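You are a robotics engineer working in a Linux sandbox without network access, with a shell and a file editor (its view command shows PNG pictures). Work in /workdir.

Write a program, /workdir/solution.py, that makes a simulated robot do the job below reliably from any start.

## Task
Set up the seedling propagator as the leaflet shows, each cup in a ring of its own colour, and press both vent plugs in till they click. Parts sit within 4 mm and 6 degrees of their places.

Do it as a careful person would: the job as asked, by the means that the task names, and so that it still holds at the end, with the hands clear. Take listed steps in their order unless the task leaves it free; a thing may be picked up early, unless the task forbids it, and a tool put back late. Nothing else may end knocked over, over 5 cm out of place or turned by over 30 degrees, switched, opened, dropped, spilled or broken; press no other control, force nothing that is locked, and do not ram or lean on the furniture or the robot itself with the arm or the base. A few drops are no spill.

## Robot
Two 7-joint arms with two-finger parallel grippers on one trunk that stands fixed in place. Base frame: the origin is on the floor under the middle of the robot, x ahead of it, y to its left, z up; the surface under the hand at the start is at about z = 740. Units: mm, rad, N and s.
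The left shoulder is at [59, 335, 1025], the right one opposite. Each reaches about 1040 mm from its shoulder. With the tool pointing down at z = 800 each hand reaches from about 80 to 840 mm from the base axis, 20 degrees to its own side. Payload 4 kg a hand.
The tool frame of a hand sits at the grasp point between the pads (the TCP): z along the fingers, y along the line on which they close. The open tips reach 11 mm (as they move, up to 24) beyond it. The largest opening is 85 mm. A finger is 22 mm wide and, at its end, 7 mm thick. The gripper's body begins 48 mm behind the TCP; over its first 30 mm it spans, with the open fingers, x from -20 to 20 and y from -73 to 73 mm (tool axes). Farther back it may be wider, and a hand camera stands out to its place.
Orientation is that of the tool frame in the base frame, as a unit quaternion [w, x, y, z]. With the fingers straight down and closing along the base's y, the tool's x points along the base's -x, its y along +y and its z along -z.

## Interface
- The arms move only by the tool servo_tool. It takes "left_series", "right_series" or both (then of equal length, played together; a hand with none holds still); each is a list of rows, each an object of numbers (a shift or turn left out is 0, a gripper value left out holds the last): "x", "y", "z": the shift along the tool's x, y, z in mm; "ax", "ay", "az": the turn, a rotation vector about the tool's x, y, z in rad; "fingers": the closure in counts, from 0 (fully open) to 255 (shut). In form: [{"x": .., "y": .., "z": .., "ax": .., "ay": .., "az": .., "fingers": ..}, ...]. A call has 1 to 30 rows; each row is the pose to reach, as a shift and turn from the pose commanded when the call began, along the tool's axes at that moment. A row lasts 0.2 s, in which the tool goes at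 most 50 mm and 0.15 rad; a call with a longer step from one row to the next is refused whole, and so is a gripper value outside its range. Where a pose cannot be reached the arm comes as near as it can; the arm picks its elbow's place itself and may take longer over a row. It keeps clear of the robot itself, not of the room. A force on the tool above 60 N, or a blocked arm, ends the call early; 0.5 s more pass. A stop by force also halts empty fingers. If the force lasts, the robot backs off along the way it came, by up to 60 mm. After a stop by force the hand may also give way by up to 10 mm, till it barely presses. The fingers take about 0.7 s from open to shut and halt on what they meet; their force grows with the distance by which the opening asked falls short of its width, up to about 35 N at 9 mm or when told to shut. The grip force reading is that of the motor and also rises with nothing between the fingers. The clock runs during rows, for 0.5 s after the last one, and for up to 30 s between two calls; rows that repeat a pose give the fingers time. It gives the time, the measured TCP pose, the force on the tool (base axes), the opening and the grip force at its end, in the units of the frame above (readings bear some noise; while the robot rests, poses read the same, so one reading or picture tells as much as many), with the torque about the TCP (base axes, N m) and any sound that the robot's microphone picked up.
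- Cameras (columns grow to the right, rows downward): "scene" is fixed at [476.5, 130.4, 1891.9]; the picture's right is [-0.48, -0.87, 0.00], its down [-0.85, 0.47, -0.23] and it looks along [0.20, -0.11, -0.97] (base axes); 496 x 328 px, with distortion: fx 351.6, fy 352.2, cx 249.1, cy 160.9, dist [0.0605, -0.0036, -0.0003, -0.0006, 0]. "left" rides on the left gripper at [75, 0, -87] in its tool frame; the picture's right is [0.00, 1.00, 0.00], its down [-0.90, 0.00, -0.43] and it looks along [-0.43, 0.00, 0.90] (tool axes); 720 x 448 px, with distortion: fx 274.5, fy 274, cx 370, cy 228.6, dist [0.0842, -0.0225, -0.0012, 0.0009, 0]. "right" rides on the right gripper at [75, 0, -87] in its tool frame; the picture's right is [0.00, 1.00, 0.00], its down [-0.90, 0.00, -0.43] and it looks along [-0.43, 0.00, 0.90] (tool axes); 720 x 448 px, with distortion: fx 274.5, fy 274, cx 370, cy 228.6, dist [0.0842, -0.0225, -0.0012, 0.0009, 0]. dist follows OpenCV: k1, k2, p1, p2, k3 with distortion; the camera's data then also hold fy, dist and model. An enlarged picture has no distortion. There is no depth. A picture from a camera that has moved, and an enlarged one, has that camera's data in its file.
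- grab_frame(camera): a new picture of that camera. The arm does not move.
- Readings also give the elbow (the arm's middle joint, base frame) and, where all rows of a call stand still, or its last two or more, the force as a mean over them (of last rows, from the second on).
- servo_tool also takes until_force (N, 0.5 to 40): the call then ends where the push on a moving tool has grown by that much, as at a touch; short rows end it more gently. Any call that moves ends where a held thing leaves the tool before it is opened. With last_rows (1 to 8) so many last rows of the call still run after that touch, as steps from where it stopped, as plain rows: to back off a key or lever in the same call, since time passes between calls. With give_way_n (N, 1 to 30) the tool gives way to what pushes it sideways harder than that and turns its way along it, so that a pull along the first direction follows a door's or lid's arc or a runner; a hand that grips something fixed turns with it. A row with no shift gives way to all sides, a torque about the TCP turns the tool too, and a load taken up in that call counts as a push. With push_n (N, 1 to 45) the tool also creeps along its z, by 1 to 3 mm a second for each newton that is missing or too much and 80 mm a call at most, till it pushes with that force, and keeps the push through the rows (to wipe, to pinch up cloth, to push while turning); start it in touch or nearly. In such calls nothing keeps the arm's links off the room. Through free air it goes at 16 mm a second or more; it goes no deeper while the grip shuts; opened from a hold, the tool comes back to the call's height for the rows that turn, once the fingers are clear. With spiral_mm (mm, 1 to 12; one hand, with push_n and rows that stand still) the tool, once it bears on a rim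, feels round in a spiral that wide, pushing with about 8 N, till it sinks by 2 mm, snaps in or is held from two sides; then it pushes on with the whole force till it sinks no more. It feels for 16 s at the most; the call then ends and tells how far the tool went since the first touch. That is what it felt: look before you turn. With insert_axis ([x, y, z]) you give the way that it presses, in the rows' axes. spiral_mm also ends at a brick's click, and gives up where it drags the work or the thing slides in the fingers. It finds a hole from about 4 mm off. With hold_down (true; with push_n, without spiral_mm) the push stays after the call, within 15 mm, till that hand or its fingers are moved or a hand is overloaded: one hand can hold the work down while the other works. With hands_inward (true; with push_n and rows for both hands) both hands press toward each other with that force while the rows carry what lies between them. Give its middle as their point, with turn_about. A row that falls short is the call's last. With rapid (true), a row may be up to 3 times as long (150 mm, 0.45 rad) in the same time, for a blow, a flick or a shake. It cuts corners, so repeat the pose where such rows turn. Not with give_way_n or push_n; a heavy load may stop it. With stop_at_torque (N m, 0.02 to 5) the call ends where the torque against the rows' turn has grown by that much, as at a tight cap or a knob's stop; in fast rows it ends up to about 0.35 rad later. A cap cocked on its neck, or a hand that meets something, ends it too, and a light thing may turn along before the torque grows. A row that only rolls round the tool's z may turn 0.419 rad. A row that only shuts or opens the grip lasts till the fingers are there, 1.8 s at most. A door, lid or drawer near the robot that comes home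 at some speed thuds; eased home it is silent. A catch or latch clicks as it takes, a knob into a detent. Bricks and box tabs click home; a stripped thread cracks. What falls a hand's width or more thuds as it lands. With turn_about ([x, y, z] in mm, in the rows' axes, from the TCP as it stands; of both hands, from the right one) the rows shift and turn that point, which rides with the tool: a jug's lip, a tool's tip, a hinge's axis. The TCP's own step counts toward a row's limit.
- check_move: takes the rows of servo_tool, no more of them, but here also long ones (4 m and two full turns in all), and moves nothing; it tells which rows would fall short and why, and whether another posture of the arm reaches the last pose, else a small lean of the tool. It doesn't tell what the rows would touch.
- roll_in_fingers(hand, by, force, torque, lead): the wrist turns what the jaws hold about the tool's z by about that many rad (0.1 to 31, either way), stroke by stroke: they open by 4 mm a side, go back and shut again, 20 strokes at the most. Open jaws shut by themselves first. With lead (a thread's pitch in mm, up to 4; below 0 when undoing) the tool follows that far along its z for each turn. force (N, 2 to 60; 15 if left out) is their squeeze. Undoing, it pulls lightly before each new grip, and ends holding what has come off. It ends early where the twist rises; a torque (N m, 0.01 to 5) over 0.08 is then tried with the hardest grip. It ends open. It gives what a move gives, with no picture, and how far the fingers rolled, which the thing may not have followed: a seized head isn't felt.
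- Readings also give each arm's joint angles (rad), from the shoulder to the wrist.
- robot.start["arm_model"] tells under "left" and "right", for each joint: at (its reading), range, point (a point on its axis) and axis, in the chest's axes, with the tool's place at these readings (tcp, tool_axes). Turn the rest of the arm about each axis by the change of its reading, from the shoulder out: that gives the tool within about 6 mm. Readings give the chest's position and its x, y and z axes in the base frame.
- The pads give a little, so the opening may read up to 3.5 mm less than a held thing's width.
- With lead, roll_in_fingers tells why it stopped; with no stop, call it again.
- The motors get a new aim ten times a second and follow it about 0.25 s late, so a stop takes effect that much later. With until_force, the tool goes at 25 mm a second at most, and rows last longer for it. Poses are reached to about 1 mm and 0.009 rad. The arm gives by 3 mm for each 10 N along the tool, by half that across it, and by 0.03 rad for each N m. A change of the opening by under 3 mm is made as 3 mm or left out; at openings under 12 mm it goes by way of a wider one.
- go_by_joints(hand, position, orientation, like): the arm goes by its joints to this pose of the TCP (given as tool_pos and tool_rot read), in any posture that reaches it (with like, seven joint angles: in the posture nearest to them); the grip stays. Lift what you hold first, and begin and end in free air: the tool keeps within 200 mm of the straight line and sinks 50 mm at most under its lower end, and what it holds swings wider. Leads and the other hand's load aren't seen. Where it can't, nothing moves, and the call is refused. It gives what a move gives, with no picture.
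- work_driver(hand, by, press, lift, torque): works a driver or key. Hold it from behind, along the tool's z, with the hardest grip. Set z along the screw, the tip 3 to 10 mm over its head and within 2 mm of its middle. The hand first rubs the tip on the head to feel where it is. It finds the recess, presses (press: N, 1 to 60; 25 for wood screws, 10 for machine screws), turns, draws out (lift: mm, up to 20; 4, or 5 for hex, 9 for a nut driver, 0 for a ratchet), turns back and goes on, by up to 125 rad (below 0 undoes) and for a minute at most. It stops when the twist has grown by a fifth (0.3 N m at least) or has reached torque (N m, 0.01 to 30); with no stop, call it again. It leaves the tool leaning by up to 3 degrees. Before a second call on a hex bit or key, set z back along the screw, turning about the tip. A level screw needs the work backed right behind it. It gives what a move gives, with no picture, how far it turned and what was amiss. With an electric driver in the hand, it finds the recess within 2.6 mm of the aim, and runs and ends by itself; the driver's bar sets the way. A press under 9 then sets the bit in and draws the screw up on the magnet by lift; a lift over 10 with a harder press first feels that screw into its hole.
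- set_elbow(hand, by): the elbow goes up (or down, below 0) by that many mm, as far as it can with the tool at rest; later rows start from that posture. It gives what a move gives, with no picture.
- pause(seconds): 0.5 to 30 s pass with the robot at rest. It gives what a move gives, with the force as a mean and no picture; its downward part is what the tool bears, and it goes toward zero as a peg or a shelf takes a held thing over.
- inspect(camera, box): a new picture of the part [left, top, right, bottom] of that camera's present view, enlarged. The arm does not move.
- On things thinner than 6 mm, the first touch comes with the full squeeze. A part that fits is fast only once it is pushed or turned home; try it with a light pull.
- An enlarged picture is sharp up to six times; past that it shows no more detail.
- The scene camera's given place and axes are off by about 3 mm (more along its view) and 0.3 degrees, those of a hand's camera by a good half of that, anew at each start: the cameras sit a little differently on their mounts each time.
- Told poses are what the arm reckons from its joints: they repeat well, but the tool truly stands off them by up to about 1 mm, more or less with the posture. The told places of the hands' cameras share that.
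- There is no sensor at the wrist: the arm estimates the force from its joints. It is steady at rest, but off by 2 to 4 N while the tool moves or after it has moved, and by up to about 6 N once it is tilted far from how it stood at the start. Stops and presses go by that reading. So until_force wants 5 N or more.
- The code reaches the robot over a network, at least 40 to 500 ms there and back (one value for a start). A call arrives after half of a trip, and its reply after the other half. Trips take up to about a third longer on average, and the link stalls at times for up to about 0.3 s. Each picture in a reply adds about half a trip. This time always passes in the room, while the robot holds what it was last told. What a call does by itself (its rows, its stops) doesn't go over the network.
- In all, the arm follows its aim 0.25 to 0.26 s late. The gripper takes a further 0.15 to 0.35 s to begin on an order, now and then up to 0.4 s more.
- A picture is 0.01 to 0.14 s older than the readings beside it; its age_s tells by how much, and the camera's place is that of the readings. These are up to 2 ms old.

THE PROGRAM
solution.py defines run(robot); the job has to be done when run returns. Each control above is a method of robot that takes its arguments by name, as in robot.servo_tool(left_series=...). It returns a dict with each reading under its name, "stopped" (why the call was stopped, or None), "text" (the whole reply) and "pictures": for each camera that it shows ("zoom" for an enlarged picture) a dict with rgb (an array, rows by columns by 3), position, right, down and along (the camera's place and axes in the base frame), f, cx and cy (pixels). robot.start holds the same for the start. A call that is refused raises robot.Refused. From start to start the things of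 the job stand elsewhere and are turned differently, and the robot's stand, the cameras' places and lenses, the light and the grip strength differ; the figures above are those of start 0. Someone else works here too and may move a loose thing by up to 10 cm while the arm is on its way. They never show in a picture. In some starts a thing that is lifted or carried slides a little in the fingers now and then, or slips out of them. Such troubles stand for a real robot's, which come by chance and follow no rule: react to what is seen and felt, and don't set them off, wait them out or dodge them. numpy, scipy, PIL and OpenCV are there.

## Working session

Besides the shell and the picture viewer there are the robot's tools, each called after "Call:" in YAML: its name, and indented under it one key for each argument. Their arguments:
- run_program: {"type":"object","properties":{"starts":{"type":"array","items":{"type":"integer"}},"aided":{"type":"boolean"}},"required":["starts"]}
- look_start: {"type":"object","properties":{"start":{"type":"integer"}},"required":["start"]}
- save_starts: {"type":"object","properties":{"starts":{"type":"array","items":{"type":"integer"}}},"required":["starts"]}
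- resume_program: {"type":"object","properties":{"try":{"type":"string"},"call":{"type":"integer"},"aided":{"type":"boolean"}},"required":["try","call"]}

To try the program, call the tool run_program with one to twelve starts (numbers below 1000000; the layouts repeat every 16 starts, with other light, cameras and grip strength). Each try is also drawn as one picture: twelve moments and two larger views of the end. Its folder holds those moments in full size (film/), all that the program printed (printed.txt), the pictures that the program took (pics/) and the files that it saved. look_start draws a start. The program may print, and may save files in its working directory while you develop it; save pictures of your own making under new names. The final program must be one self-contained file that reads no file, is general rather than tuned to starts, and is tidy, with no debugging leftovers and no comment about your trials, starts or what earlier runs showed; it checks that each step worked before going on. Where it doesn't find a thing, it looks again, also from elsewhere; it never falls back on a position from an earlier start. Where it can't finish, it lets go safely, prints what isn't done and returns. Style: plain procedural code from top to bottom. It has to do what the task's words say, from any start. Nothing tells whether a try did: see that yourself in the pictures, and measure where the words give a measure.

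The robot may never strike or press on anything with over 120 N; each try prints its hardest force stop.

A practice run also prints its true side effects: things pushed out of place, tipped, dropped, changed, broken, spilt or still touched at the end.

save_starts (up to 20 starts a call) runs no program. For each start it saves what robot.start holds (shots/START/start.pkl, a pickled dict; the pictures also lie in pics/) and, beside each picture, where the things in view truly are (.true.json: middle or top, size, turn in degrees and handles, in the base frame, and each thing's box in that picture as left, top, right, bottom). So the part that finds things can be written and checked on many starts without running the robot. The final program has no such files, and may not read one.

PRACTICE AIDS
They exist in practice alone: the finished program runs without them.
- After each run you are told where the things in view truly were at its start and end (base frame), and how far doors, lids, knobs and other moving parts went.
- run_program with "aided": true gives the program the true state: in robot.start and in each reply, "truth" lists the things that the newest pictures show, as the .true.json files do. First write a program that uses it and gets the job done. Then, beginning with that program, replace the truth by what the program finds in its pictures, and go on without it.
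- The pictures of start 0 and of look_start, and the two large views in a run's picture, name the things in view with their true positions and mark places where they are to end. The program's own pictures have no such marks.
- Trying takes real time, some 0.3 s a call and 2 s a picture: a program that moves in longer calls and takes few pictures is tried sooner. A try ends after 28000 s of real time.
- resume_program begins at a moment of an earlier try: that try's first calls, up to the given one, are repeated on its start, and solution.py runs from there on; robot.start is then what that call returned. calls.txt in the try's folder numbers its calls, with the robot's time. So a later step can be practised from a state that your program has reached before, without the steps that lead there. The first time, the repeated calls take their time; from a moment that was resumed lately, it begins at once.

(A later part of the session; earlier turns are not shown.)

Call:
run_program:
  starts: [134,145,146,147,148,149,151,152]
  aided: true

```text
start 134: the program ran to its end; ended at 810 s after 231 calls; force stops 0; side effects: none; picture: runs/035_start134/film.png
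truly, at the start (base frame, mm): deck leg middle [715.0, 264.0, 762.0], turned -85.0 degrees; deck leg middle [685.0, 101.0, 762.0], turned -65.0 degrees; deck leg middle [731.0, 87.0, 762.0], turned -111.0 degrees; deck leg middle [537.0, 213.0, 762.0], turned 68.0 degrees; cup deck middle [917.0, -500.0, 756.0], turned -85.0 degrees; red seedling cup middle [717.0, -332.0, 782.0], turned 148.0 degrees; white seedling cup middle [592.0, -333.0, 782.0], turned 178.0 degrees; yellow seedling cup middle [676.0, -635.0, 782.0], turned -151.0 degrees; yellow seedling cup middle [607.0, -431.0, 782.0], turned 65.0 degrees; white seedling cup middle [604.0, -118.0, 782.0], turned 15.0 degrees; red seedling cup middle [723.0, -440.0, 782.0], turned -106.0 degrees; clear dome middle [908.0, 230.0, 805.0], turned -178.0 degrees; vent plug middle [636.0, -51.0, 749.0], turned 117.0 degrees; vent plug middle [647.0, -213.0, 749.0], turned -108.0 degrees
truly, at the end (base frame, mm): deck leg middle [715.0, 264.0, 762.0], turned -85.0 degrees; deck leg middle [685.0, 101.0, 762.0], turned -65.0 degrees; deck leg middle [731.0, 87.0, 762.0], turned -111.0 degrees; deck leg middle [537.0, 213.0, 762.0], turned 68.0 degrees; cup deck middle [917.0, -500.0, 756.0], turned -85.0 degrees; red seedling cup middle [717.0, -332.0, 782.0], turned 148.0 degrees; white seedling cup middle [592.0, -333.0, 782.0], turned 178.0 degrees; yellow seedling cup middle [676.0, -635.0, 782.0], turned -151.0 degrees; yellow seedling cup middle [607.0, -431.0, 782.0], turned 65.0 degrees; white seedling cup middle [604.0, -118.0, 782.0], turned 15.0 degrees; red seedling cup middle [723.0, -440.0, 782.0], turned -106.0 degrees; clear dome middle [908.0, 230.0, 805.0], turned -178.0 degrees; vent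 plug middle [636.0, -51.0, 749.0], turned 117.0 degrees; vent plug middle [647.0, -213.0, 749.0], turned -108.0 degrees
t42 Looking again, as no dome was found within reach
t94 Looking again, as no dome was found within reach
t143 Looking again, as no dome was found within reach
t193 Looking again, as no dome was found within reach
t242 Looking again, as no dome was found within reach
t293 Looking again, as no dome was found within reach
t343 Looking again, as no dome was found within reach
t393 Looking again, as no dome was found within reach
t442 Looking again, as no dome was found within reach
t492 Looking again, as no dome was found within reach
t538 Looking again, as no dome was found within reach
t584 Looking again, as no dome was found within reach
t632 Looking again, as no dome was found within reach
t683 Looking again, as no dome was found within reach
t734 Looking again, as no dome was found within reach
t810 Not done: 4 leg(s) not fitted, 1 deck(s) not fitted, 6 cup(s) not fitted, 1 dome(s) not fitted, 2 plug(s) not fitted
t810 calls 231 elbow-wall 429 lens {'l': 1.004, 'r': 0.997} cpu 346

start 145: the program ran to its end; ended at 503 s after 216 calls; force stops 0; side effects: pg dome is still touched; picture: runs/035_start145/film.png
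truly, at the start (base frame, mm): deck leg middle [621.0, 227.0, 762.0], turned -176.0 degrees; deck leg middle [640.0, 160.0, 762.0], turned -162.0 degrees; deck leg middle [622.0, 316.0, 762.0], turned -158.0 degrees; deck leg middle [546.0, 21.0, 762.0], turned 100.0 degrees; cup deck middle [879.0, -361.0, 756.0], turned 77.0 degrees; red seedling cup middle [688.0, -318.0, 782.0], turned -50.0 degrees; white seedling cup middle [586.0, -357.0, 782.0], turned -128.0 degrees; yellow seedling cup middle [568.0, -47.0, 782.0], turned 31.0 degrees; yellow seedling cup middle [581.0, -254.0, 782.0], turned 75.0 degrees; white seedling cup middle [559.0, -498.0, 782.0], turned 113.0 degrees; red seedling cup middle [678.0, -237.0, 782.0], turned 16.0 degrees; clear dome middle [798.0, 289.0, 805.0], turned -97.0 degrees; vent plug middle [598.0, 35.0, 749.0], turned 76.0 degrees; vent plug middle [589.0, -136.0, 749.0], turned 68.0 degrees; propagator base middle [773.0, -45.0, 755.0], turned -90.0 degrees
truly, at the end (base frame, mm): deck leg middle [621.0, 227.0, 762.0], turned -176.0 degrees; deck leg middle [640.0, 160.0, 762.0], turned -162.0 degrees; deck leg middle [622.0, 316.0, 762.0], turned -158.0 degrees; deck leg middle [546.0, 21.0, 762.0], turned 100.0 degrees; cup deck middle [879.0, -361.0, 756.0], turned 77.0 degrees; red seedling cup middle [688.0, -318.0, 782.0], turned -50.0 degrees; white seedling cup middle [586.0, -357.0, 782.0], turned -128.0 degrees; yellow seedling cup middle [568.0, -47.0, 782.0], turned 31.0 degrees; yellow seedling cup middle [581.0, -254.0, 782.0], turned 75.0 degrees; white seedling cup middle [559.0, -498.0, 782.0], turned 113.0 degrees; red seedling cup middle [678.0, -237.0, 782.0], turned 16.0 degrees; clear dome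 middle [793.0, 286.0, 831.0], turned -96.0 degrees; vent plug middle [598.0, 35.0, 749.0], turned 76.0 degrees; vent plug middle [589.0, -136.0, 749.0], turned 68.0 degrees; leaflet middle [1031.0, 46.0, 873.0], turned -87.0 degrees; propagator base middle [775.0, -41.0, 755.0], turned -93.0 degrees
t112 Looking again, as trial failed
t222 Looking again, as trial failed
t336 Looking again, as trial failed
t431 Looking again, as trial failed
t503 STOP trials done
t503 calls 216 elbow-wall 297 lens {'l': 1.005, 'r': 0.995} cpu 124

start 146: the program ran to its end; ended at 528 s after 240 calls; force stops 0; side effects: pg dome is still touched; picture: runs/035_start146/film.png
truly, at the start (base frame, mm): deck leg middle [642.0, 162.0, 762.0], turned 152.0 degrees; deck leg middle [596.0, 456.0, 762.0], turned 114.0 degrees; deck leg middle [624.0, 279.0, 762.0], turned 155.0 degrees; deck leg middle [595.0, 112.0, 762.0], turned -45.0 degrees; cup deck middle [913.0, -286.0, 756.0], turned -113.0 degrees; red seedling cup middle [713.0, -363.0, 782.0], turned -168.0 degrees; white seedling cup middle [630.0, -413.0, 782.0], turned -12.0 degrees; yellow seedling cup middle [563.0, -160.0, 782.0], turned 131.0 degrees; yellow seedling cup middle [581.0, -272.0, 782.0], turned -172.0 degrees; white seedling cup middle [630.0, -41.0, 782.0], turned -164.0 degrees; red seedling cup middle [722.0, -203.0, 782.0], turned 122.0 degrees; clear dome middle [764.0, 322.0, 805.0], turned -91.0 degrees; vent plug middle [538.0, 236.0, 749.0], turned 80.0 degrees; vent plug middle [569.0, -21.0, 749.0], turned 16.0 degrees; propagator base middle [773.0, 5.0, 755.0], turned -90.0 degrees
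truly, at the end (base frame, mm): deck leg middle [642.0, 162.0, 762.0], turned 152.0 degrees; deck leg middle [596.0, 456.0, 762.0], turned 114.0 degrees; deck leg middle [624.0, 279.0, 762.0], turned 155.0 degrees; deck leg middle [595.0, 112.0, 762.0], turned -45.0 degrees; red seedling cup middle [713.0, -363.0, 782.0], turned -168.0 degrees; white seedling cup middle [630.0, -413.0, 782.0], turned -12.0 degrees; yellow seedling cup middle [563.0, -160.0, 782.0], turned 131.0 degrees; yellow seedling cup middle [581.0, -272.0, 782.0], turned -172.0 degrees; white seedling cup middle [630.0, -41.0, 782.0], turned -164.0 degrees; red seedling cup middle [722.0, -203.0, 782.0], turned 122.0 degrees; clear dome middle [797.0, 323.0, 830.0], turned -97.0 degrees; vent plug middle [538.0, 236.0, 749.0], turned 80.0 degrees; vent plug middle [569.0, -21.0, 749.0], turned 16.0 degrees; leaflet middle [1019.0, 122.0, 873.0], turned -82.0 degrees; propagator base middle [782.0, 4.0, 755.0], turned -89.0 degrees
t180 Looking again, as trial failed
t268 Looking again, as trial failed
t362 Looking again, as trial failed
t454 Looking again, as trial failed
t528 STOP trials done
t528 calls 240 elbow-wall 262 lens {'l': 1.004, 'r': 0.998} cpu 123

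start 147: the program ran to its end; ended at 548 s after 250 calls; force stops 0; side effects: pg dome is still touched; picture: runs/035_start147/film.png
truly, at the start (base frame, mm): deck leg middle [634.0, 153.0, 762.0], turned -123.0 degrees; deck leg middle [602.0, 363.0, 762.0], turned 19.0 degrees; deck leg middle [647.0, 340.0, 762.0], turned 30.0 degrees; deck leg middle [503.0, 172.0, 762.0], turned -98.0 degrees; cup deck middle [871.0, -390.0, 756.0], turned 46.0 degrees; red seedling cup middle [572.0, -3.0, 782.0], turned -105.0 degrees; white seedling cup middle [563.0, -257.0, 782.0], turned 75.0 degrees; yellow seedling cup middle [619.0, -374.0, 782.0], turned -63.0 degrees; yellow seedling cup middle [736.0, -201.0, 782.0], turned 159.0 degrees; white seedling cup middle [633.0, -82.0, 782.0], turned 90.0 degrees; red seedling cup middle [652.0, -193.0, 782.0], turned -27.0 degrees; clear dome middle [790.0, 328.0, 805.0], turned -87.0 degrees; vent plug middle [565.0, 122.0, 749.0], turned -17.0 degrees; vent plug middle [576.0, -125.0, 749.0], turned -119.0 degrees; propagator base middle [773.0, 5.0, 755.0], turned -90.0 degrees
truly, at the end (base frame, mm): deck leg middle [634.0, 153.0, 762.0], turned -123.0 degrees; deck leg middle [602.0, 363.0, 762.0], turned 19.0 degrees; deck leg middle [647.0, 340.0, 762.0], turned 30.0 degrees; deck leg middle [503.0, 172.0, 762.0], turned -98.0 degrees; cup deck middle [871.0, -390.0, 756.0], turned 46.0 degrees; red seedling cup middle [572.0, -3.0, 782.0], turned -105.0 degrees; white seedling cup middle [563.0, -257.0, 782.0], turned 75.0 degrees; yellow seedling cup middle [619.0, -374.0, 782.0], turned -63.0 degrees; white seedling cup middle [633.0, -82.0, 782.0], turned 90.0 degrees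; red seedling cup middle [652.0, -193.0, 782.0], turned -27.0 degrees; clear dome middle [790.0, 327.0, 831.0], turned -87.0 degrees; vent plug middle [565.0, 122.0, 749.0], turned -17.0 degrees; vent plug middle [576.0, -125.0, 749.0], turned -119.0 degrees; propagator base middle [773.0, 5.0, 755.0], turned -90.0 degrees; leaflet middle [1013.0, 39.0, 873.0], turned -94.0 degrees
t110 Looking again, as trial failed
t274 Looking again, as trial failed
t384 Looking again, as trial failed
t474 Looking again, as trial failed
t548 STOP trials done
t548 calls 250 elbow-wall 267 lens {'l': 1.001, 'r': 1.0} cpu 125

start 148: the program ran to its end; ended at 577 s after 246 calls; force stops 0; side effects: pg dome is still touched; picture: runs/035_start148/film.png
truly, at the start (base frame, mm): deck leg middle [573.0, -174.0, 762.0], turned 50.0 degrees; deck leg middle [727.0, 70.0, 762.0], turned -167.0 degrees; deck leg middle [664.0, -51.0, 762.0], turned -14.0 degrees; deck leg middle [607.0, 45.0, 762.0], turned -58.0 degrees; cup deck middle [849.0, -394.0, 756.0], turned 89.0 degrees; red seedling cup middle [683.0, -503.0, 782.0], turned -66.0 degrees; white seedling cup middle [706.0, -412.0, 782.0], turned -111.0 degrees; yellow seedling cup middle [647.0, -129.0, 782.0], turned 114.0 degrees; yellow seedling cup middle [671.0, -207.0, 782.0], turned -68.0 degrees; white seedling cup middle [670.0, -321.0, 782.0], turned 88.0 degrees; red seedling cup middle [609.0, -399.0, 782.0], turned 11.0 degrees; clear dome middle [804.0, 270.0, 805.0], turned -68.0 degrees; vent plug middle [611.0, -269.0, 749.0], turned -26.0 degrees; vent plug middle [628.0, 184.0, 749.0], turned -158.0 degrees
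truly, at the end (base frame, mm): deck leg middle [573.0, -174.0, 762.0], turned 50.0 degrees; deck leg middle [727.0, 70.0, 762.0], turned -167.0 degrees; deck leg middle [664.0, -51.0, 762.0], turned -14.0 degrees; deck leg middle [607.0, 45.0, 762.0], turned -58.0 degrees; cup deck middle [849.0, -394.0, 756.0], turned 89.0 degrees; red seedling cup middle [683.0, -503.0, 782.0], turned -66.0 degrees; white seedling cup middle [706.0, -412.0, 782.0], turned -111.0 degrees; yellow seedling cup middle [647.0, -129.0, 782.0], turned 114.0 degrees; yellow seedling cup middle [671.0, -207.0, 782.0], turned -68.0 degrees; white seedling cup middle [670.0, -321.0, 782.0], turned 88.0 degrees; red seedling cup middle [609.0, -399.0, 782.0], turned 11.0 degrees; clear dome middle [846.0, 232.0, 830.0], turned -93.0 degrees; vent plug middle [611.0, -269.0, 749.0], turned -26.0 degrees; vent plug middle [628.0, 184.0, 749.0], turned -158.0 degrees; propagator base middle [817.0, -97.0, 755.0], turned -92.0 degrees; leaflet middle [1099.0, -133.0, 873.0], turned -85.0 degrees
t147 Looking again, as trial failed
t236 Looking again, as trial failed
t326 Looking again, as the dome is not where it was
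t421 Looking again, as trial failed
t503 Looking again, as the place for the dome does not keep still
t577 STOP trials done
t577 calls 246 elbow-wall 395 lens {'l': 0.99, 'r': 1.005} cpu 150

start 149: the program ran to its end; ended at 673 s after 264 calls; force stops 0; side effects: pg dome is still touched; picture: runs/035_start149/film.png
truly, at the start (base frame, mm): deck leg middle [573.0, 32.0, 762.0], turned -1.0 degrees; deck leg middle [604.0, 313.0, 762.0], turned -76.0 degrees; deck leg middle [687.0, 441.0, 762.0], turned 138.0 degrees; deck leg middle [628.0, 239.0, 762.0], turned -123.0 degrees; cup deck middle [812.0, -338.0, 756.0], turned -86.0 degrees; red seedling cup middle [652.0, -226.0, 782.0], turned -88.0 degrees; white seedling cup middle [669.0, -303.0, 782.0], turned -144.0 degrees; yellow seedling cup middle [538.0, -261.0, 782.0], turned -127.0 degrees; yellow seedling cup middle [601.0, -458.0, 782.0], turned 156.0 degrees; white seedling cup middle [529.0, -362.0, 782.0], turned 27.0 degrees; red seedling cup middle [606.0, -83.0, 782.0], turned -125.0 degrees; clear dome middle [939.0, 301.0, 805.0], turned -172.0 degrees; vent plug middle [577.0, -181.0, 749.0], turned 75.0 degrees; vent plug middle [712.0, 142.0, 749.0], turned 143.0 degrees
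truly, at the end (base frame, mm): deck leg middle [573.0, 32.0, 762.0], turned -1.0 degrees; deck leg middle [604.0, 313.0, 762.0], turned -76.0 degrees; deck leg middle [687.0, 441.0, 762.0], turned 138.0 degrees; deck leg middle [628.0, 239.0, 762.0], turned -123.0 degrees; cup deck middle [812.0, -338.0, 756.0], turned -86.0 degrees; red seedling cup middle [652.0, -226.0, 782.0], turned -88.0 degrees; white seedling cup middle [669.0, -303.0, 782.0], turned -144.0 degrees; yellow seedling cup middle [538.0, -261.0, 782.0], turned -127.0 degrees; yellow seedling cup middle [601.0, -458.0, 782.0], turned 156.0 degrees; white seedling cup middle [529.0, -362.0, 782.0], turned 27.0 degrees; red seedling cup middle [606.0, -83.0, 782.0], turned -125.0 degrees; clear dome middle [837.0, 295.0, 830.0], turned -135.0 degrees; vent plug middle [577.0, -181.0, 749.0], turned 75.0 degrees; vent plug middle [712.0, 142.0, 749.0], turned 143.0 degrees; propagator base middle [773.0, -45.0, 755.0], turned -90.0 degrees; leaflet middle [1008.0, -78.0, 873.0], turned -90.0 degrees
t252 Looking again, as trial failed
t377 Looking again, as trial failed
t480 Looking again, as trial failed
t589 Looking again, as trial failed
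t673 STOP trials done
t673 calls 264 elbow-wall 354 lens {'l': 1.003, 'r': 0.995} cpu 128

start 151: the program ran to its end; ended at 731 s after 270 calls; force stops 0; side effects: pg dome is still touched; picture: runs/035_start151/film.png
truly, at the start (base frame, mm): deck leg middle [655.0, 290.0, 762.0], turned 28.0 degrees; deck leg middle [592.0, -39.0, 762.0], turned -129.0 degrees; deck leg middle [677.0, -2.0, 762.0], turned -81.0 degrees; deck leg middle [569.0, 153.0, 762.0], turned -140.0 degrees; cup deck middle [908.0, -483.0, 756.0], turned -163.0 degrees; red seedling cup middle [634.0, -153.0, 782.0], turned 150.0 degrees; white seedling cup middle [669.0, -251.0, 782.0], turned 43.0 degrees; yellow seedling cup middle [597.0, -476.0, 782.0], turned 117.0 degrees; yellow seedling cup middle [767.0, -292.0, 782.0], turned -1.0 degrees; white seedling cup middle [621.0, -353.0, 782.0], turned -61.0 degrees; red seedling cup middle [701.0, -388.0, 782.0], turned -132.0 degrees; clear dome middle [867.0, 274.0, 805.0], turned 15.0 degrees; vent plug middle [706.0, 74.0, 749.0], turned 66.0 degrees; vent plug middle [699.0, 122.0, 749.0], turned -1.0 degrees
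truly, at the end (base frame, mm): deck leg middle [655.0, 290.0, 762.0], turned 28.0 degrees; deck leg middle [592.0, -39.0, 762.0], turned -129.0 degrees; deck leg middle [677.0, -2.0, 762.0], turned -81.0 degrees; cup deck middle [908.0, -483.0, 756.0], turned -163.0 degrees; red seedling cup middle [634.0, -153.0, 782.0], turned 150.0 degrees; white seedling cup middle [669.0, -251.0, 782.0], turned 43.0 degrees; yellow seedling cup middle [597.0, -476.0, 782.0], turned 117.0 degrees; yellow seedling cup middle [767.0, -292.0, 782.0], turned -1.0 degrees; white seedling cup middle [621.0, -353.0, 782.0], turned -61.0 degrees; red seedling cup middle [701.0, -388.0, 782.0], turned -132.0 degrees; clear dome middle [859.0, 329.0, 831.0], turned -90.0 degrees; vent plug middle [706.0, 74.0, 749.0], turned 66.0 degrees; vent plug middle [699.0, 122.0, 749.0], turned -1.0 degrees; propagator base middle [822.0, -95.0, 755.0], turned -90.0 degrees
t198 Looking again, as trial failed
t336 Looking again, as trial failed
t478 Looking again, as trial failed
t615 Looking again, as trial failed
t731 STOP trials done
t731 calls 270 elbow-wall 248 lens {'l': 1.001, 'r': 0.997} cpu 134

start 152: the program ran to its end; ended at 832 s after 319 calls; force stops 0; side effects: pg dome is still touched; picture: runs/035_start152/film.png
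truly, at the start (base frame, mm): deck leg middle [627.0, -29.0, 762.0], turned 77.0 degrees; deck leg middle [609.0, 237.0, 762.0], turned 91.0 degrees; deck leg middle [546.0, 14.0, 762.0], turned 30.0 degrees; deck leg middle [652.0, 104.0, 762.0], turned 94.0 degrees; cup deck middle [824.0, -368.0, 756.0], turned -90.0 degrees; red seedling cup middle [661.0, -454.0, 782.0], turned 2.0 degrees; white seedling cup middle [550.0, -283.0, 782.0], turned -62.0 degrees; yellow seedling cup middle [669.0, -574.0, 782.0], turned 23.0 degrees; yellow seedling cup middle [618.0, -374.0, 782.0], turned -16.0 degrees; white seedling cup middle [589.0, -166.0, 782.0], turned 86.0 degrees; red seedling cup middle [683.0, -279.0, 782.0], turned 18.0 degrees; clear dome middle [888.0, 288.0, 805.0], turned -155.0 degrees; vent plug middle [586.0, 133.0, 749.0], turned -104.0 degrees; vent plug middle [549.0, -59.0, 749.0], turned -23.0 degrees; propagator base middle [773.0, -95.0, 755.0], turned -90.0 degrees
truly, at the end (base frame, mm): deck leg middle [627.0, -29.0, 762.0], turned 77.0 degrees; deck leg middle [609.0, 237.0, 762.0], turned 91.0 degrees; deck leg middle [546.0, 14.0, 762.0], turned 30.0 degrees; deck leg middle [652.0, 104.0, 762.0], turned 94.0 degrees; cup deck middle [824.0, -368.0, 756.0], turned -90.0 degrees; red seedling cup middle [661.0, -454.0, 782.0], turned 2.0 degrees; white seedling cup middle [550.0, -283.0, 782.0], turned -62.0 degrees; yellow seedling cup middle [669.0, -574.0, 782.0], turned 23.0 degrees; yellow seedling cup middle [618.0, -374.0, 782.0], turned -16.0 degrees; white seedling cup middle [589.0, -166.0, 782.0], turned 86.0 degrees; red seedling cup middle [683.0, -279.0, 782.0], turned 18.0 degrees; clear dome middle [734.0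, 253.0, 829.0], turned 107.0 degrees; vent plug middle [586.0, 133.0, 749.0], turned -104.0 degrees; vent plug middle [549.0, -59.0, 749.0], turned -23.0 degrees; propagator base middle [774.0, -95.0, 755.0], turned -90.0 degrees
t134 Looking again, as trial failed
t253 Looking again, as trial failed
t393 Looking again, as the left hand did not get through: stopped in row 2 (left hand): the arm was blocked; the commanded pose is now the measured one
t492 Looking again, as trial failed
t567 Looking again, as the dome is not between the fingers
t651 Looking again, as trial failed
t750 Looking again, as trial failed
t832 STOP trials done
t832 calls 319 elbow-wall 367 lens {'l': 0.994, 'r': 0.995} cpu 199
```

```bash
cd /workdir; for r in runs/035_*; do echo $r; grep -E "RESULT" $r/log.txt | sed -e 's/RESULT //; s/short //; s/rot /r/g; s/0\.\([0-9][0-9]\)/.\1/g; s/  */ /g; s/base //' | cut -c1-175; done; grep -B3 -A1 "arm was blocked" runs/035_start152/log.txt | cut -c1-260 | head -12
```

```text
runs/035_start134
runs/035_start145
l 40 0 0 | 0.6 | -1.03 .99 r.44 .23 -.17 | .16 -.17 r-.07 .01 -.11 | -.04 -.23 r-.12 .01 .36 | -2 0 0 z 37 t 0 | -1 0 0 z 33 t 0 | -1 0 0 z 18 t 0 | [0. 0. 0.] | tq [-.03, .14
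l 40 1 0 | 11.8 | .42 -.17 r-.07 -.13 -.11 | -.50 .91 r.40 .23 -.06 | 1.01 -.85 r-.11 -.39 -.00 | 1 0 0 z 38 t 0 | 1 1 0 z 32 t 0 | 2 0 0 z 28 t 0 | [0. 0. 0.] | tq [.06, -0.2
l 40 -1 0 | 0.8 | .29 -.21 r-.19 -.13 .02 | -.54 .77 r.07 .23 -.01 | .45 -.11 r.22 .01 -.08 | -1 0 0 z 37 t 0 | -2 1 0 z 32 t 0 | -1 0 0 z 18 t 0 | [0. 0. 0.] | tq [-.07, -.38
l 40 0 1 | 11.9 | .55 -1.15 r-.12 -.24 .27 | .46 1.41 r.33 .01 -.30 | -1.72 -.66 r-.32 .85 -.17 | 0 1 0 z 38 t 0 | 0 3 0 z 33 t 0 | -2 2 0 z 27 t 1 | [0. 0. 0.] | tq [.16, .33
l 55 0 -1 | 1.1 | -.96 -1.09 r-.34 .23 .03 | -.30 .58 r.32 .07 -.01 | -.48 .47 r-.09 -.03 .03 | 0 -2 0 z 37 t 0 | 0 -1 0 z 32 t 0 | 0 -1 0 z 18 t 0 | [0. 0. 0.] | tq [.23, .12
l 55 -2 0 | 8.6 | .38 -.03 r-.14 -.18 -.17 | .68 .17 r-.14 -.18 -.17 | .29 1.00 r.47 -.18 .14 | -4 0 0 z 38 t 0 | -4 0 0 z 32 t 0 | -5 0 2 z 18 t 4 | [-3. -1. -2.] | tq [-.69,
l 35 0 -2 | 10.7 | .64 -.44 r-.32 -.16 .12 | -.00 -.39 r.27 .08 .19 | -1.10 -2.18 r-.89 .33 -.30 | 0 -2 0 z 37 t 1 | 0 -3 0 z 34 t 0 | -1 -3 -1 z 26 t 1 | [0. 0. 0.] | tq [0.1
runs/035_start146
l 35 0 0 | 1.4 | .52 .63 r.21 -.17 .06 | -.20 -.09 r-.15 .20 .07 | -.66 -.69 r-.15 .09 .07 | 0 0 0 z 36 t 1 | 0 0 0 z 33 t 0 | 0 -1 0 z 18 t 0 | [0. 0. 0.] | tq [-0.2, .46, .1
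l 35 1 0 | 1.6 | 1.06 -.33 r-.26 -.27 -.05 | -.16 1.13 r.21 .09 -.02 | .58 -.39 r.07 -.02 .05 | 2 1 0 z 37 t 0 | 1 1 0 z 32 t 0 | 2 0 0 z 18 t 0 | [0. 0. 0.] | tq [.09, -.17, 
l 35 -1 0 | 1.5 | -.15 .51 r.07 .09 .05 | -.15 -.59 r.07 .09 .05 | .55 -.05 r-.18 .09 .09 | -1 0 0 z 37 t 0 | -1 -1 0 z 32 t 0 | 0 0 0 z 18 t 0 | [0. 0. 0.] | tq [.13, .04, .1
l 35 0 1 | 1.4 | -.47 -.02 r.03 .20 .06 | -1.07 .18 r.03 .20 .06 | .41 -.54 r-.26 -.02 .21 | 0 0 0 z 37 t 0 | 0 1 0 z 32 t 0 | 1 0 0 z 18 t 0 | [0. 0. 0.] | tq [.16, .74, 0.2]
l 35 0 -1 | 1.3 | -.23 .13 r.10 .09 -.16 | .47 -.28 r-.05 .09 -.08 | .71 -.54 r.06 -.38 -.05 | 1 0 0 z 37 t 1 | 1 0 0 z 32 t 1 | 1 -1 0 z 18 t 0 | [0. 0. 0.] | tq [-.07, -0.3,
l 35 -2 0 | 6.2 | -.40 -.22 r-.01 .09 -.11 | .30 .03 r.10 .09 -.08 | .53 -.48 r.03 -.38 .14 | 2 -1 0 z 33 t 3 | 3 -1 0 z 28 t 3 | 3 -1 0 z 18 t 4 | [0. 0. 0.] | tq [-.11, -.03
l 35 2 0 | 12.2 | -.09 -.17 r-.09 -.17 -.27 | -.22 .45 r.27 .20 -.28 | 1.49 .08 r.14 -.38 .16 | 2 -1 0 z 37 t 0 | 3 0 0 z 32 t 0 | 3 -1 0 z 28 t 1 | [0. 0. 0.] | tq [-0.1, -.0
l 35 0 2 | 13.0 | 1.06 -1.22 r-.12 -.53 .03 | -.18 .41 r-.02 .20 .07 | .03 2.19 r.46 -.16 .10 | 1 1 0 z 36 t 0 | 0 2 0 z 32 t 0 | 0 3 0 z 28 t 1 | [0. 0. 0.] | tq [0.5, .58, .
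l 50 0 -2 | 12.4 | -1.02 .62 r.33 .20 -.15 | .36 -.28 r-.08 -.06 -.09 | .17 -1.41 r-.39 -.06 -.24 | 0 -2 0 z 36 t 0 | 1 -2 0 z 33 t 0 | 1 -3 0 z 28 t 1 | [0. 0. 0.] | tq [-.48
runs/035_start147
l 35 0 0 | 1.2 | -.19 -.28 r.03 .09 .06 | -.09 .02 r.03 .09 .06 | -.14 .42 r.03 -.02 .06 | 0 0 0 z 38 t 0 | 0 0 0 z 32 t 0 | 0 0 0 z 18 t 0 | [0. 0. 0.] | tq [0.1, -.19, .03]
l 35 1 0 | 12.6 | .54 .02 r-.03 -.02 .07 | .04 .32 r-.03 -.02 .07 | 1.78 .47 r.08 -.53 .10 | 3 0 0 z 38 t 0 | 2 0 0 z 33 t 0 | 3 0 0 z 29 t 0 | [0. 0. 0.] | tq [.06, .24, .16]
l 35 -1 0 | 2.0 | .25 .52 r.21 .09 -.06 | -.03 -.45 r-.27 -.27 -.09 | .95 .20 r.06 .09 .02 | -1 1 0 z 37 t 0 | -1 0 0 z 32 t 1 | 0 1 0 z 18 t 0 | [0. 0. 0.] | tq [-.07, .08, -
l 35 0 1 | 1.3 | -.72 -.74 r-.33 -.06 .28 | .80 .91 r.40 -.02 .27 | -.60 .40 r.06 -.02 -.20 | -1 1 0 z 36 t 0 | 1 2 0 z 32 t 0 | 0 2 0 z 18 t 0 | [0. 0. 0.] | tq [.35, -.02, .
l 35 0 -1 | 1.9 | .22 .50 r.06 -.06 -.16 | -.24 .46 r-.15 .20 .14 | .07 -.60 r-.04 -.17 .17 | 1 0 0 z 36 t 0 | 1 0 0 z 31 t 0 | 1 -1 0 z 18 t 0 | [0. 0. 0.] | tq [.01, -.04, .
l 35 -2 0 | 1.8 | -.52 .67 r.10 .20 -.11 | .43 -.63 r-.01 -.28 .21 | .59 1.22 r-.01 -.17 -.15 | -2 1 0 z 36 t 0 | -1 0 0 z 32 t 0 | -1 2 0 z 18 t 0 | [0. 0. 0.] | tq [.07, .12
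l 35 0 2 | 12.9 | -.06 .05 r.07 -.02 .21 | .04 -.10 r-.04 -.02 .17 | -.10 .60 r.43 .09 -.16 | 1 3 0 z 37 t 0 | 1 3 0 z 33 t 0 | 1 3 0 z 28 t 0 | [0. 0. 0.] | tq [.17, -.07, .0
l 50 0 -2 | 1.1 | .88 .73 r.30 -.16 -.02 | -.97 .21 r-.06 .31 -.06 | .77 -.53 r-.22 -.16 -.00 | 1 -1 0 z 38 t 0 | -1 -1 0 z 31 t 0 | 0 -2 0 z 18 t 0 | [0. 0. 0.] | tq [.27, .1
l 50 -3 0 | 11.6 | .05 .09 r.25 -.06 -.02 | .25 .36 r.10 -.05 .04 | -1.54 -.52 r-.11 .56 -.06 | -3 0 0 z 37 t 0 | -3 1 0 z 33 t 0 | -4 0 0 z 28 t 1 | [0. 0. 0.] | tq [.26, .63
l 35 0 -3 | 12.9 | -.09 1.17 r.36 .20 .29 | .14 -.19 r-.08 -.17 -.21 | -.19 -1.31 r-.44 .20 -.20 | 0 -2 0 z 36 t 0 | 0 -3 -1 z 32 t 1 | 0 -4 -1 z 29 t 0 | [0. 0. 0.] | tq [-.0
runs/035_start148
l 55 0 0 | 1.8 | -.16 -.10 r.16 .08 -.07 | 1.20 .27 r-.10 -.13 .18 | -.35 .34 r.10 .08 .29 | 0 1 -1 z 36 t 0 | 1 1 0 z 32 t 0 | 0 1 0 z 18 t 0 | [0. 0. 0.] | tq [.36, .49, 0.2
l 55 1 0 | 1.3 | -.26 .40 r.21 -.03 .04 | .24 .64 r.26 -.03 .20 | -.16 -.17 r-.04 -.03 .04 | 0 2 0 z 38 t 0 | 0 2 0 z 33 t 0 | 0 1 0 z 18 t 0 | [0. 0. 0.] | tq [.53, .53, .11]
l 55 -1 0 | 1.4 | -.31 -.46 r.05 .23 .37 | .80 .27 r.06 -.54 -.14 | .89 -1.46 r-.35 -.13 -.36 | -2 -1 0 z 36 t 1 | -2 -1 0 z 32 t 0 | 0 -1 0 z 18 t 0 | [-1. -1. 0.] | tq [.01,
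l 55 0 1 | 13.1 | -.04 .89 r.47 .23 -.07 | .54 .59 r.11 -.13 -.13 | .12 1.29 r.17 -.03 -.23 | -2 2 -1 z 36 t 0 | -2 2 -1 z 33 t 0 | 3 6 1 z 30 t 0 | [-5. -3. -2.] | tq [.45, .
l 50 0 -1 | 12.2 | .29 -.25 r-.08 -.05 .13 | -.01 -.50 r-.02 -.05 .29 | .41 -1.70 r-.59 -.15 .15 | 1 -1 1 z 37 t 0 | 1 -2 1 z 32 t 0 | 0 -2 0 z 28 t 1 | [1. 0. 1.] | tq [-.19,
l 50 -2 0 | 1.3 | .16 .77 r.10 -.06 .01 | .36 -.02 r.05 -.06 .12 | -.08 -.48 r.10 .10 -.24 | -2 1 -1 z 37 t 0 | -2 0 -1 z 33 t 0 | -1 -1 0 z 18 t 0 | [-1. 0. -1.] | tq [-.26, 
l 50 2 0 | 12.9 | .25 .99 r.36 -.21 .24 | .03 -1.03 r-.32 -.20 -.20 | 1.14 -.35 r-.06 -.21 -.21 | 3 0 1 z 37 t 0 | 2 -2 0 z 33 t 0 | 3 -1 0 z 30 t 0 | [0. 0. 0.] | tq [.06, .2
runs/035_start149
l 40 0 0 | 0.3 | .05 -1.30 r-.44 .01 -.14 | .83 1.55 r.38 -.24 .28 | -.84 -.17 r-.08 .27 -.13 | 0 0 0 z 37 t 0 | 0 1 0 z 32 t 1 | -1 0 0 z 18 t 0 | [0. 0. 0.] | tq [.28, .24, 
l 40 1 0 | 1.1 | .27 .29 r-.08 -.13 .13 | .67 .29 r-.08 -.13 .13 | -.16 .05 r.24 .23 .25 | 2 1 0 z 38 t 0 | 2 0 0 z 33 t 0 | 2 0 0 z 18 t 0 | [0. 0. 0.] | tq [.02, .38, .16]
l 40 -1 0 | 2.1 | 1.03 -.96 r-.44 -.24 .12 | -.00 -.61 r.07 .12 .06 | .04 1.08 r.23 .01 -.37 | 0 0 0 z 35 t 1 | 0 0 0 z 32 t 0 | 0 1 0 z 18 t 0 | [0. 0. 0.] | tq [.51, -0.4, .
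l 40 0 1 | 1.2 | -.03 -.07 r.18 .23 .25 | -.04 -.17 r-.28 .01 -.16 | .50 -.29 r.19 -.13 -.11 | 0 1 0 z 37 t 0 | 0 1 0 z 31 t 0 | 1 1 0 z 18 t 0 | [0. 0. 0.] | tq [.69, .21, .4
l 40 0 -1 | 1.2 | .57 -.08 r-.18 -.13 .08 | -.55 .29 r.29 .23 .13 | .61 .24 r.19 -.24 .09 | 1 0 0 z 38 t 0 | 0 0 0 z 32 t 0 | 1 0 0 z 18 t 0 | [0. 0. 0.] | tq [.38, -.09, 0.4]
l 40 -2 0 | 1.5 | -.14 .69 r.19 .01 .09 | -.24 .09 r.19 .01 .09 | .84 -.11 r.19 -.24 .09 | -1 1 0 z 37 t 0 | -1 1 0 z 33 t 0 | -1 1 0 z 18 t 0 | [0. 0. 0.] | tq [.28, -.31, .3
l 40 2 0 | 11.3 | -.74 -.21 r.04 .12 .20 | .16 -.11 r.04 .12 .20 | 2.12 .73 r-.13 -.71 -.35 | 1 0 0 z 38 t 0 | 2 0 0 z 33 t 0 | 3 1 -1 z 27 t 1 | [0. 0. 0.] | tq [.03, -.16, .
l 40 0 2 | 1.3 | -.10 -.24 r.03 .23 .21 | -.02 -.65 r-.18 -.24 -.23 | .98 -.28 r-.11 -.24 -.09 | 0 1 0 z 37 t 0 | 0 1 0 z 33 t 0 | 0 1 0 z 18 t 0 | [0. 0. 0.] | tq [.29, .24, 
l 40 0 -2 | 12.0 | .29 .50 r-.11 .12 .09 | -.91 -.80 r-.11 .12 .09 | 1.01 -1.49 r-.54 -.24 -.07 | 1 -1 0 z 38 t 0 | 0 -3 0 z 32 t 0 | 1 -3 0 z 28 t 0 | [0. 0. 0.] | tq [.01, .
l 55 -3 0 | 12.2 | -.36 -.05 r.10 -.03 -.09 | .46 .78 r.15 -.13 .06 | -.86 .31 r-.05 .33 -.04 | -3 0 0 z 36 t 0 | -2 0 0 z 32 t 0 | -3 0 0 z 28 t 1 | [0. 0. 0.] | tq [.11, .37
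l 40 0 3 | 12.4 | -.32 .09 r.01 .01 -.03 | .48 .19 r.01 .01 -.03 | .12 .69 r.44 -.13 .13 | 0 4 0 z 37 t 0 | 0 4 0 z 33 t 0 | 0 4 0 z 29 t 0 | [0. 0. 0.] | tq [.71, .29, .23]
runs/035_start151
l 55 0 0 | 1.1 | -.49 -.36 r-.20 -.03 .03 | -.49 .69 r.31 .33 .04 | .81 -.52 r-.10 -.03 .09 | 0 -1 0 z 38 t 0 | 0 0 0 z 32 t 0 | 1 -1 0 z 18 t 0 | [0. 0. 0.] | tq [.18, .27, 0
l 55 1 0 | 0.5 | -.05 .74 r.30 -.13 .32 | .98 -.04 r-.41 .08 -.05 | -.48 -.74 r.21 -.03 .01 | 0 0 0 z 37 t 0 | 0 0 0 z 33 t 0 | -1 -1 0 z 18 t 0 | [0. 0. 0.] | tq [-.07, .29, 
l 55 -1 0 | 11.4 | -.18 .38 r-.15 .08 .19 | -.38 -.52 r-.15 .08 .19 | -.84 .50 r.20 .59 .24 | -3 0 0 z 36 t 0 | -3 0 0 z 33 t 0 | -3 0 0 z 27 t 1 | [0. 0. 0.] | tq [.18, .27, 
l 55 0 1 | 1.2 | .10 -.21 r.00 -.03 -.06 | .60 -.01 r.00 -.03 -.06 | -.81 .39 r.06 -.03 -.16 | 0 1 -1 z 38 t 0 | 0 1 -1 z 32 t 0 | -1 1 -1 z 18 t 0 | [0. 0. 0.] | tq [.23, .38
l 55 0 -1 | 11.3 | -.24 -.51 r-.25 -.13 .08 | -.13 .61 r.16 .23 .03 | -.99 -.34 r-.13 .74 -.38 | -4 -1 -1 z 38 t 0 | -4 0 -1 z 32 t 0 | -4 -1 -1 z 27 t 1 | [0. 0. 0.] | tq [.0
l 55 2 0 | 10.8 | .35 .29 r.20 -.13 .01 | .78 .13 r-.32 -.18 .51 | 1.05 .03 r.25 -.79 .16 | 1 0 0 z 39 t 0 | 2 1 0 z 31 t 1 | 1 0 0 z 27 t 1 | [0. 0. 0.] | tq [.05, .03, -.01]
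l 55 0 2 | 1.2 | -.37 .89 r.21 .08 -.02 | .39 -.52 r-.20 -.13 .02 | .34 .02 r-.05 -.28 -.03 | -1 3 -1 z 37 t 0 | -1 1 -1 z 32 t 0 | -1 2 -1 z 18 t 0 | [0. 0. 0.] | tq [.21, .1
l 55 0 3 | 13.7 | -.24 .98 r.26 -.03 -.14 | .43 -.57 r-.20 -.28 -.25 | .73 1.02 r.37 -.28 -.09 | -2 4 -1 z 37 t 0 | -1 3 -1 z 32 t 0 | -1 4 -1 z 29 t 0 | [0. 0. 0.] | tq [.54,
runs/035_start152
l 40 0 0 | 17.6 | .80 .38 r-.07 -.24 -.07 | -.21 .96 r.55 .12 -.09 | -.34 2.43 r.62 -.13 .06 | 1 4 0 z 31 t 0 | 0 4 0 z 27 t 1 | 0 5 0 z 27 t 1 | [0. 0. 0.] | tq [.28, -.05, .
l 55 1 0 | 1.3 | .17 .17 r.00 -.03 -.03 | -.52 .13 r-.05 -.03 -.18 | .65 -.68 r-.11 -.03 .43 | 1 0 0 z 38 t 0 | 0 0 0 z 32 t 0 | 1 -1 1 z 18 t 0 | [1. 0. 0.] | tq [.32, -.01, 
l 55 -1 0 | 11.8 | -.19 .50 r.41 -.03 .02 | .91 -.62 r-.36 -.03 .00 | -.73 -.58 r-.15 .49 -.15 | -4 0 0 z 37 t 1 | -3 -1 0 z 33 t 0 | -4 -1 0 z 28 t 1 | [0. 0. 0.] | tq [.14, 
l 40 0 1 | 0.7 | -.52 -.39 r.03 .27 .04 | -.32 .31 r.03 .27 .04 | .99 .06 r-.08 -.35 -.00 | -1 0 0 z 38 t 0 | 0 0 0 z 33 t 0 | 0 0 0 z 18 t 0 | [0. 0. 0.] | tq [.45, .21, .39]
l 40 0 -1 | 3.1 | -.53 -.00 r-.12 .12 .10 | .11 -.80 r-.12 .01 .10 | .79 .00 r.10 -.24 .18 | 0 0 0 z 35 t 0 | 0 -1 0 z 30 t 0 | 1 0 0 z 18 t 0 | [0. 0. 0.] | tq [0.1, -.11, 0.
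l 55 0 2 | 20.7 | .55 .78 r.26 -.03 -.26 | .24 .21 r.40 -.03 .20 | .70 .03 r-.11 -.18 .19 | 1 3 0 z 29 t 0 | 0 3 0 z 28 t 0 | 0 3 0 z 30 t 0 | [0. 0. 0.] | tq [.65, -0.2, .67]
l 45 0 -2 | 16.7 | -1.03 .67 r.32 .23 .23 | .38 .37 r.39 -.18 -.24 | .08 2.11 r.70 -.18 -.11 | -1 2 0 z 31 t 0 | 0 1 0 z 28 t 0 | 0 3 0 z 27 t 1 | [0. 0. 0.] | tq [.39, .29, .
l 45 3 0 | 12.6 | .61 -.34 r-.24 -.13 -.10 | -.03 .90 r.53 -.03 -.15 | 1.39 -.34 r-.02 -.39 -.01 | 3 0 0 z 38 t 0 | 3 0 0 z 30 t 1 | 3 0 0 z 29 t 0 | [0. 0. 0.] | tq [.13, .05
    FELT10 short 14.3 miss [0.9 0.3] dome true off [ 3. -5.] yaw 0 z 30 tilt 0
  #154 390 settle/move l [772.3, -100.5, 919.4] F[0.4, -0.1, 12.2] w60.0 el[287, 28, 1209] q[0.9, 1.1, 0.8, 0.8, -0.3, 0.8, -0.6]  
  #155 392 settle/move l [772.5, -101.1, 919.1] F[1.3, 0.3, 23.4] w60.0 el[289, 29, 1207] q[0.9, 1.1, 0.8, 0.8, -0.3, 0.8, -0.6]  
  #156 393 settle/move l [772.8, -101.9, 919.3] F[-0.6, -1.0, 0.6] w60.0 el[287, 28, 1208] q[0.9, 1.1, 0.8, 0.8, -0.3, 0.8, -0.6] stopped in row 2 (left hand): the arm was blocked; the commanded pose is now the measured one [('stops so far', 1)]
PRINT Looking again, as the left hand did not get through: stopped in row 2 (left hand): the arm was blocked; the commanded pose is now the measured one
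  #157 398 withdraw/travel/move l [721.0, 336.2, 909.2] F[-0.8, 0.1, -0.8] w60.0 el[301, 230, 1354] q[0.4, 0.7, 0.5, 1.7, -0.3, 0.2, -0.1]  [('stops so far', 1)]
```

```bash
cd /workdir; grep -E "pic [0-9]+ (sight|aim|pick)|fit (dome|base)|SLID|RESULT|PLAN" runs/035_start152/log.txt | awk '/fit base 0.[0-3]/{next} {print}' | cut -c1-130 | head -40
```

```text
PLAN dome [ 887.5  290.  -153.     0. ] -> [725. 330. -75.   0.] effort 5.2 left [27. 40.] [-75.  40.] 12 2.9s
    fit dome 0.74 [ 887.6  290.3 -154.3   -0.8] err [-0.4  2.3  0.7 -0.8] tilt 0
    fit dome 0.74 [ 887.6  290.3 -154.3   -0.8] err [-0.4  2.3  0.7 -0.8] tilt 0
  #25 pic 7 pick/look
    fit dome 0.67 [ 886.1  289.2 -154.3    1. ] err [-1.9  1.2  0.7  1. ] tilt 0
PLAN dome [ 724.6  329.7 -255.3    0. ] -> [772.5 -90.  -90.   18. ] effort 4.1 left [14.7 40. ] [ 0. 40.] 60 0.0s
  #33 pic 8 sight_base/look
    fit base 0.68 [773.8 -93.  -89.8  -2.2] err [ 0.8  2.   0.2 -2.2] tilt 0
    fit base 0.68 [773.8 -93.  -89.8  -2.2] err [ 0.8  2.   0.2 -2.2] tilt 0
    fit dome 0.76 [ 724.2  332.7 -255.    -0.8] err [ 0.2  1.7 -0.  -0.8] tilt 0
    fit dome 0.76 [ 724.2  332.7 -255.    -0.8] err [ 0.2  1.7 -0.  -0.8] tilt 0
  #38 pic 10 pick/look
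    fit dome 0.67 [ 724.3  332.3 -255.    -1.8] err [ 0.3  1.3  0.  -1.8] tilt 0
SLID clear dome 120.0 tool frame [-2.9  0.1  2.2] world [-0.8 -0.1 -3.5] tilt 0 at [773.0, -94.0, 909.0]
  #42 pic 11 aim/look
    fit dome 0.49 [ 773.5  -96.5 -269.3  107.8] err [ 0.5 -2.5  0.7  5.8] tilt 0
    fit base 0.56 [773.5 -93.4 -89.7  -1.8] err [ 0.5  1.6  0.3 -1.8] tilt 0
RESULT l 40 0 0 | short 17.6 | 0.80 0.38 rot -0.07 -0.24 -0.07 | -0.21 0.96 rot 0.55 0.12 -0.09 | -0.34 2.43 rot 0.62 -0.13 0.06 |
PLAN dome [725. 335. -75.   0.] -> [775.  -92.5 -90.   18. ] effort 6.0 left [15. 55.] [ 0. 55.] 60 0.0s
  #72 pic 18 sight_base/look
    fit base 0.66 [775.5 -93.3 -89.6  -3.2] err [ 2.5  1.7  0.4 -3.2] tilt 0
    fit base 0.66 [775.5 -93.3 -89.6  -3.2] err [ 2.5  1.7  0.4 -3.2] tilt 0
    fit dome 0.76 [725.6 335.6 -74.7  -0.6] err [ 0.6  2.6  0.3 -0.6] tilt 0
    fit dome 0.76 [725.6 335.6 -74.7  -0.6] err [ 0.6  2.6  0.3 -0.6] tilt 0
  #77 pic 20 pick/look
    fit dome 0.74 [725.9 335.  -74.7  -1.4] err [ 0.9  2.   0.3 -1.4] tilt 0
  #81 pic 21 aim/look
    fit dome 0.68 [775.  -91.5 -89.1 104.6] err [ 1.   1.5 -0.1 -1.4] tilt 0
    fit base 0.62 [772.8 -92.5 -89.7  -0. ] err [-0.2  2.5  0.3 -0. ] tilt 0
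RESULT l 55 1 0 | short 1.3 | 0.17 0.17 rot 0.00 -0.03 -0.03 | -0.52 0.13 rot -0.05 -0.03 -0.18 | 0.65 -0.68 rot -0.11 -0.03 0.43 
  #91 pic 22 aim/look
    fit dome 0.67 [773.2 -93.6 -89.8 106.4] err [ 1.2  1.4  0.2 -0.6] tilt 0
    fit base 0.57 [771.6 -93.6 -90.    1. ] err [-2.4  1.4 -0.   1. ] tilt 0
RESULT l 55 -1 0 | short 11.8 | -0.19 0.50 rot 0.41 -0.03 0.02 | 0.91 -0.62 rot -0.36 -0.03 0.00 | -0.73 -0.58 rot -0.15 0.49 -0.1
PLAN dome [725.  337.5 -75.    0. ] -> [775.  -92.5 -90.   18. ] effort 6.3 left [15. 40.] [ 0. 40.] 60 0.0s
  #120 pic 29 sight_base/look
    fit base 0.67 [774.5 -93.2 -89.5  -2.2] err [ 0.5  1.8  0.5 -2.2] tilt 0
    fit base 0.67 [774.5 -93.2 -89.5  -2.2] err [ 0.5  1.8  0.5 -2.2] tilt 0
    fit dome 0.76 [726.  337.6 -74.2  -0.4] err [ 0.   1.6 -0.2 -0.4] tilt 0
    fit dome 0.76 [726.  337.6 -74.2  -0.4] err [ 0.   1.6 -0.2 -0.4] tilt 0
```

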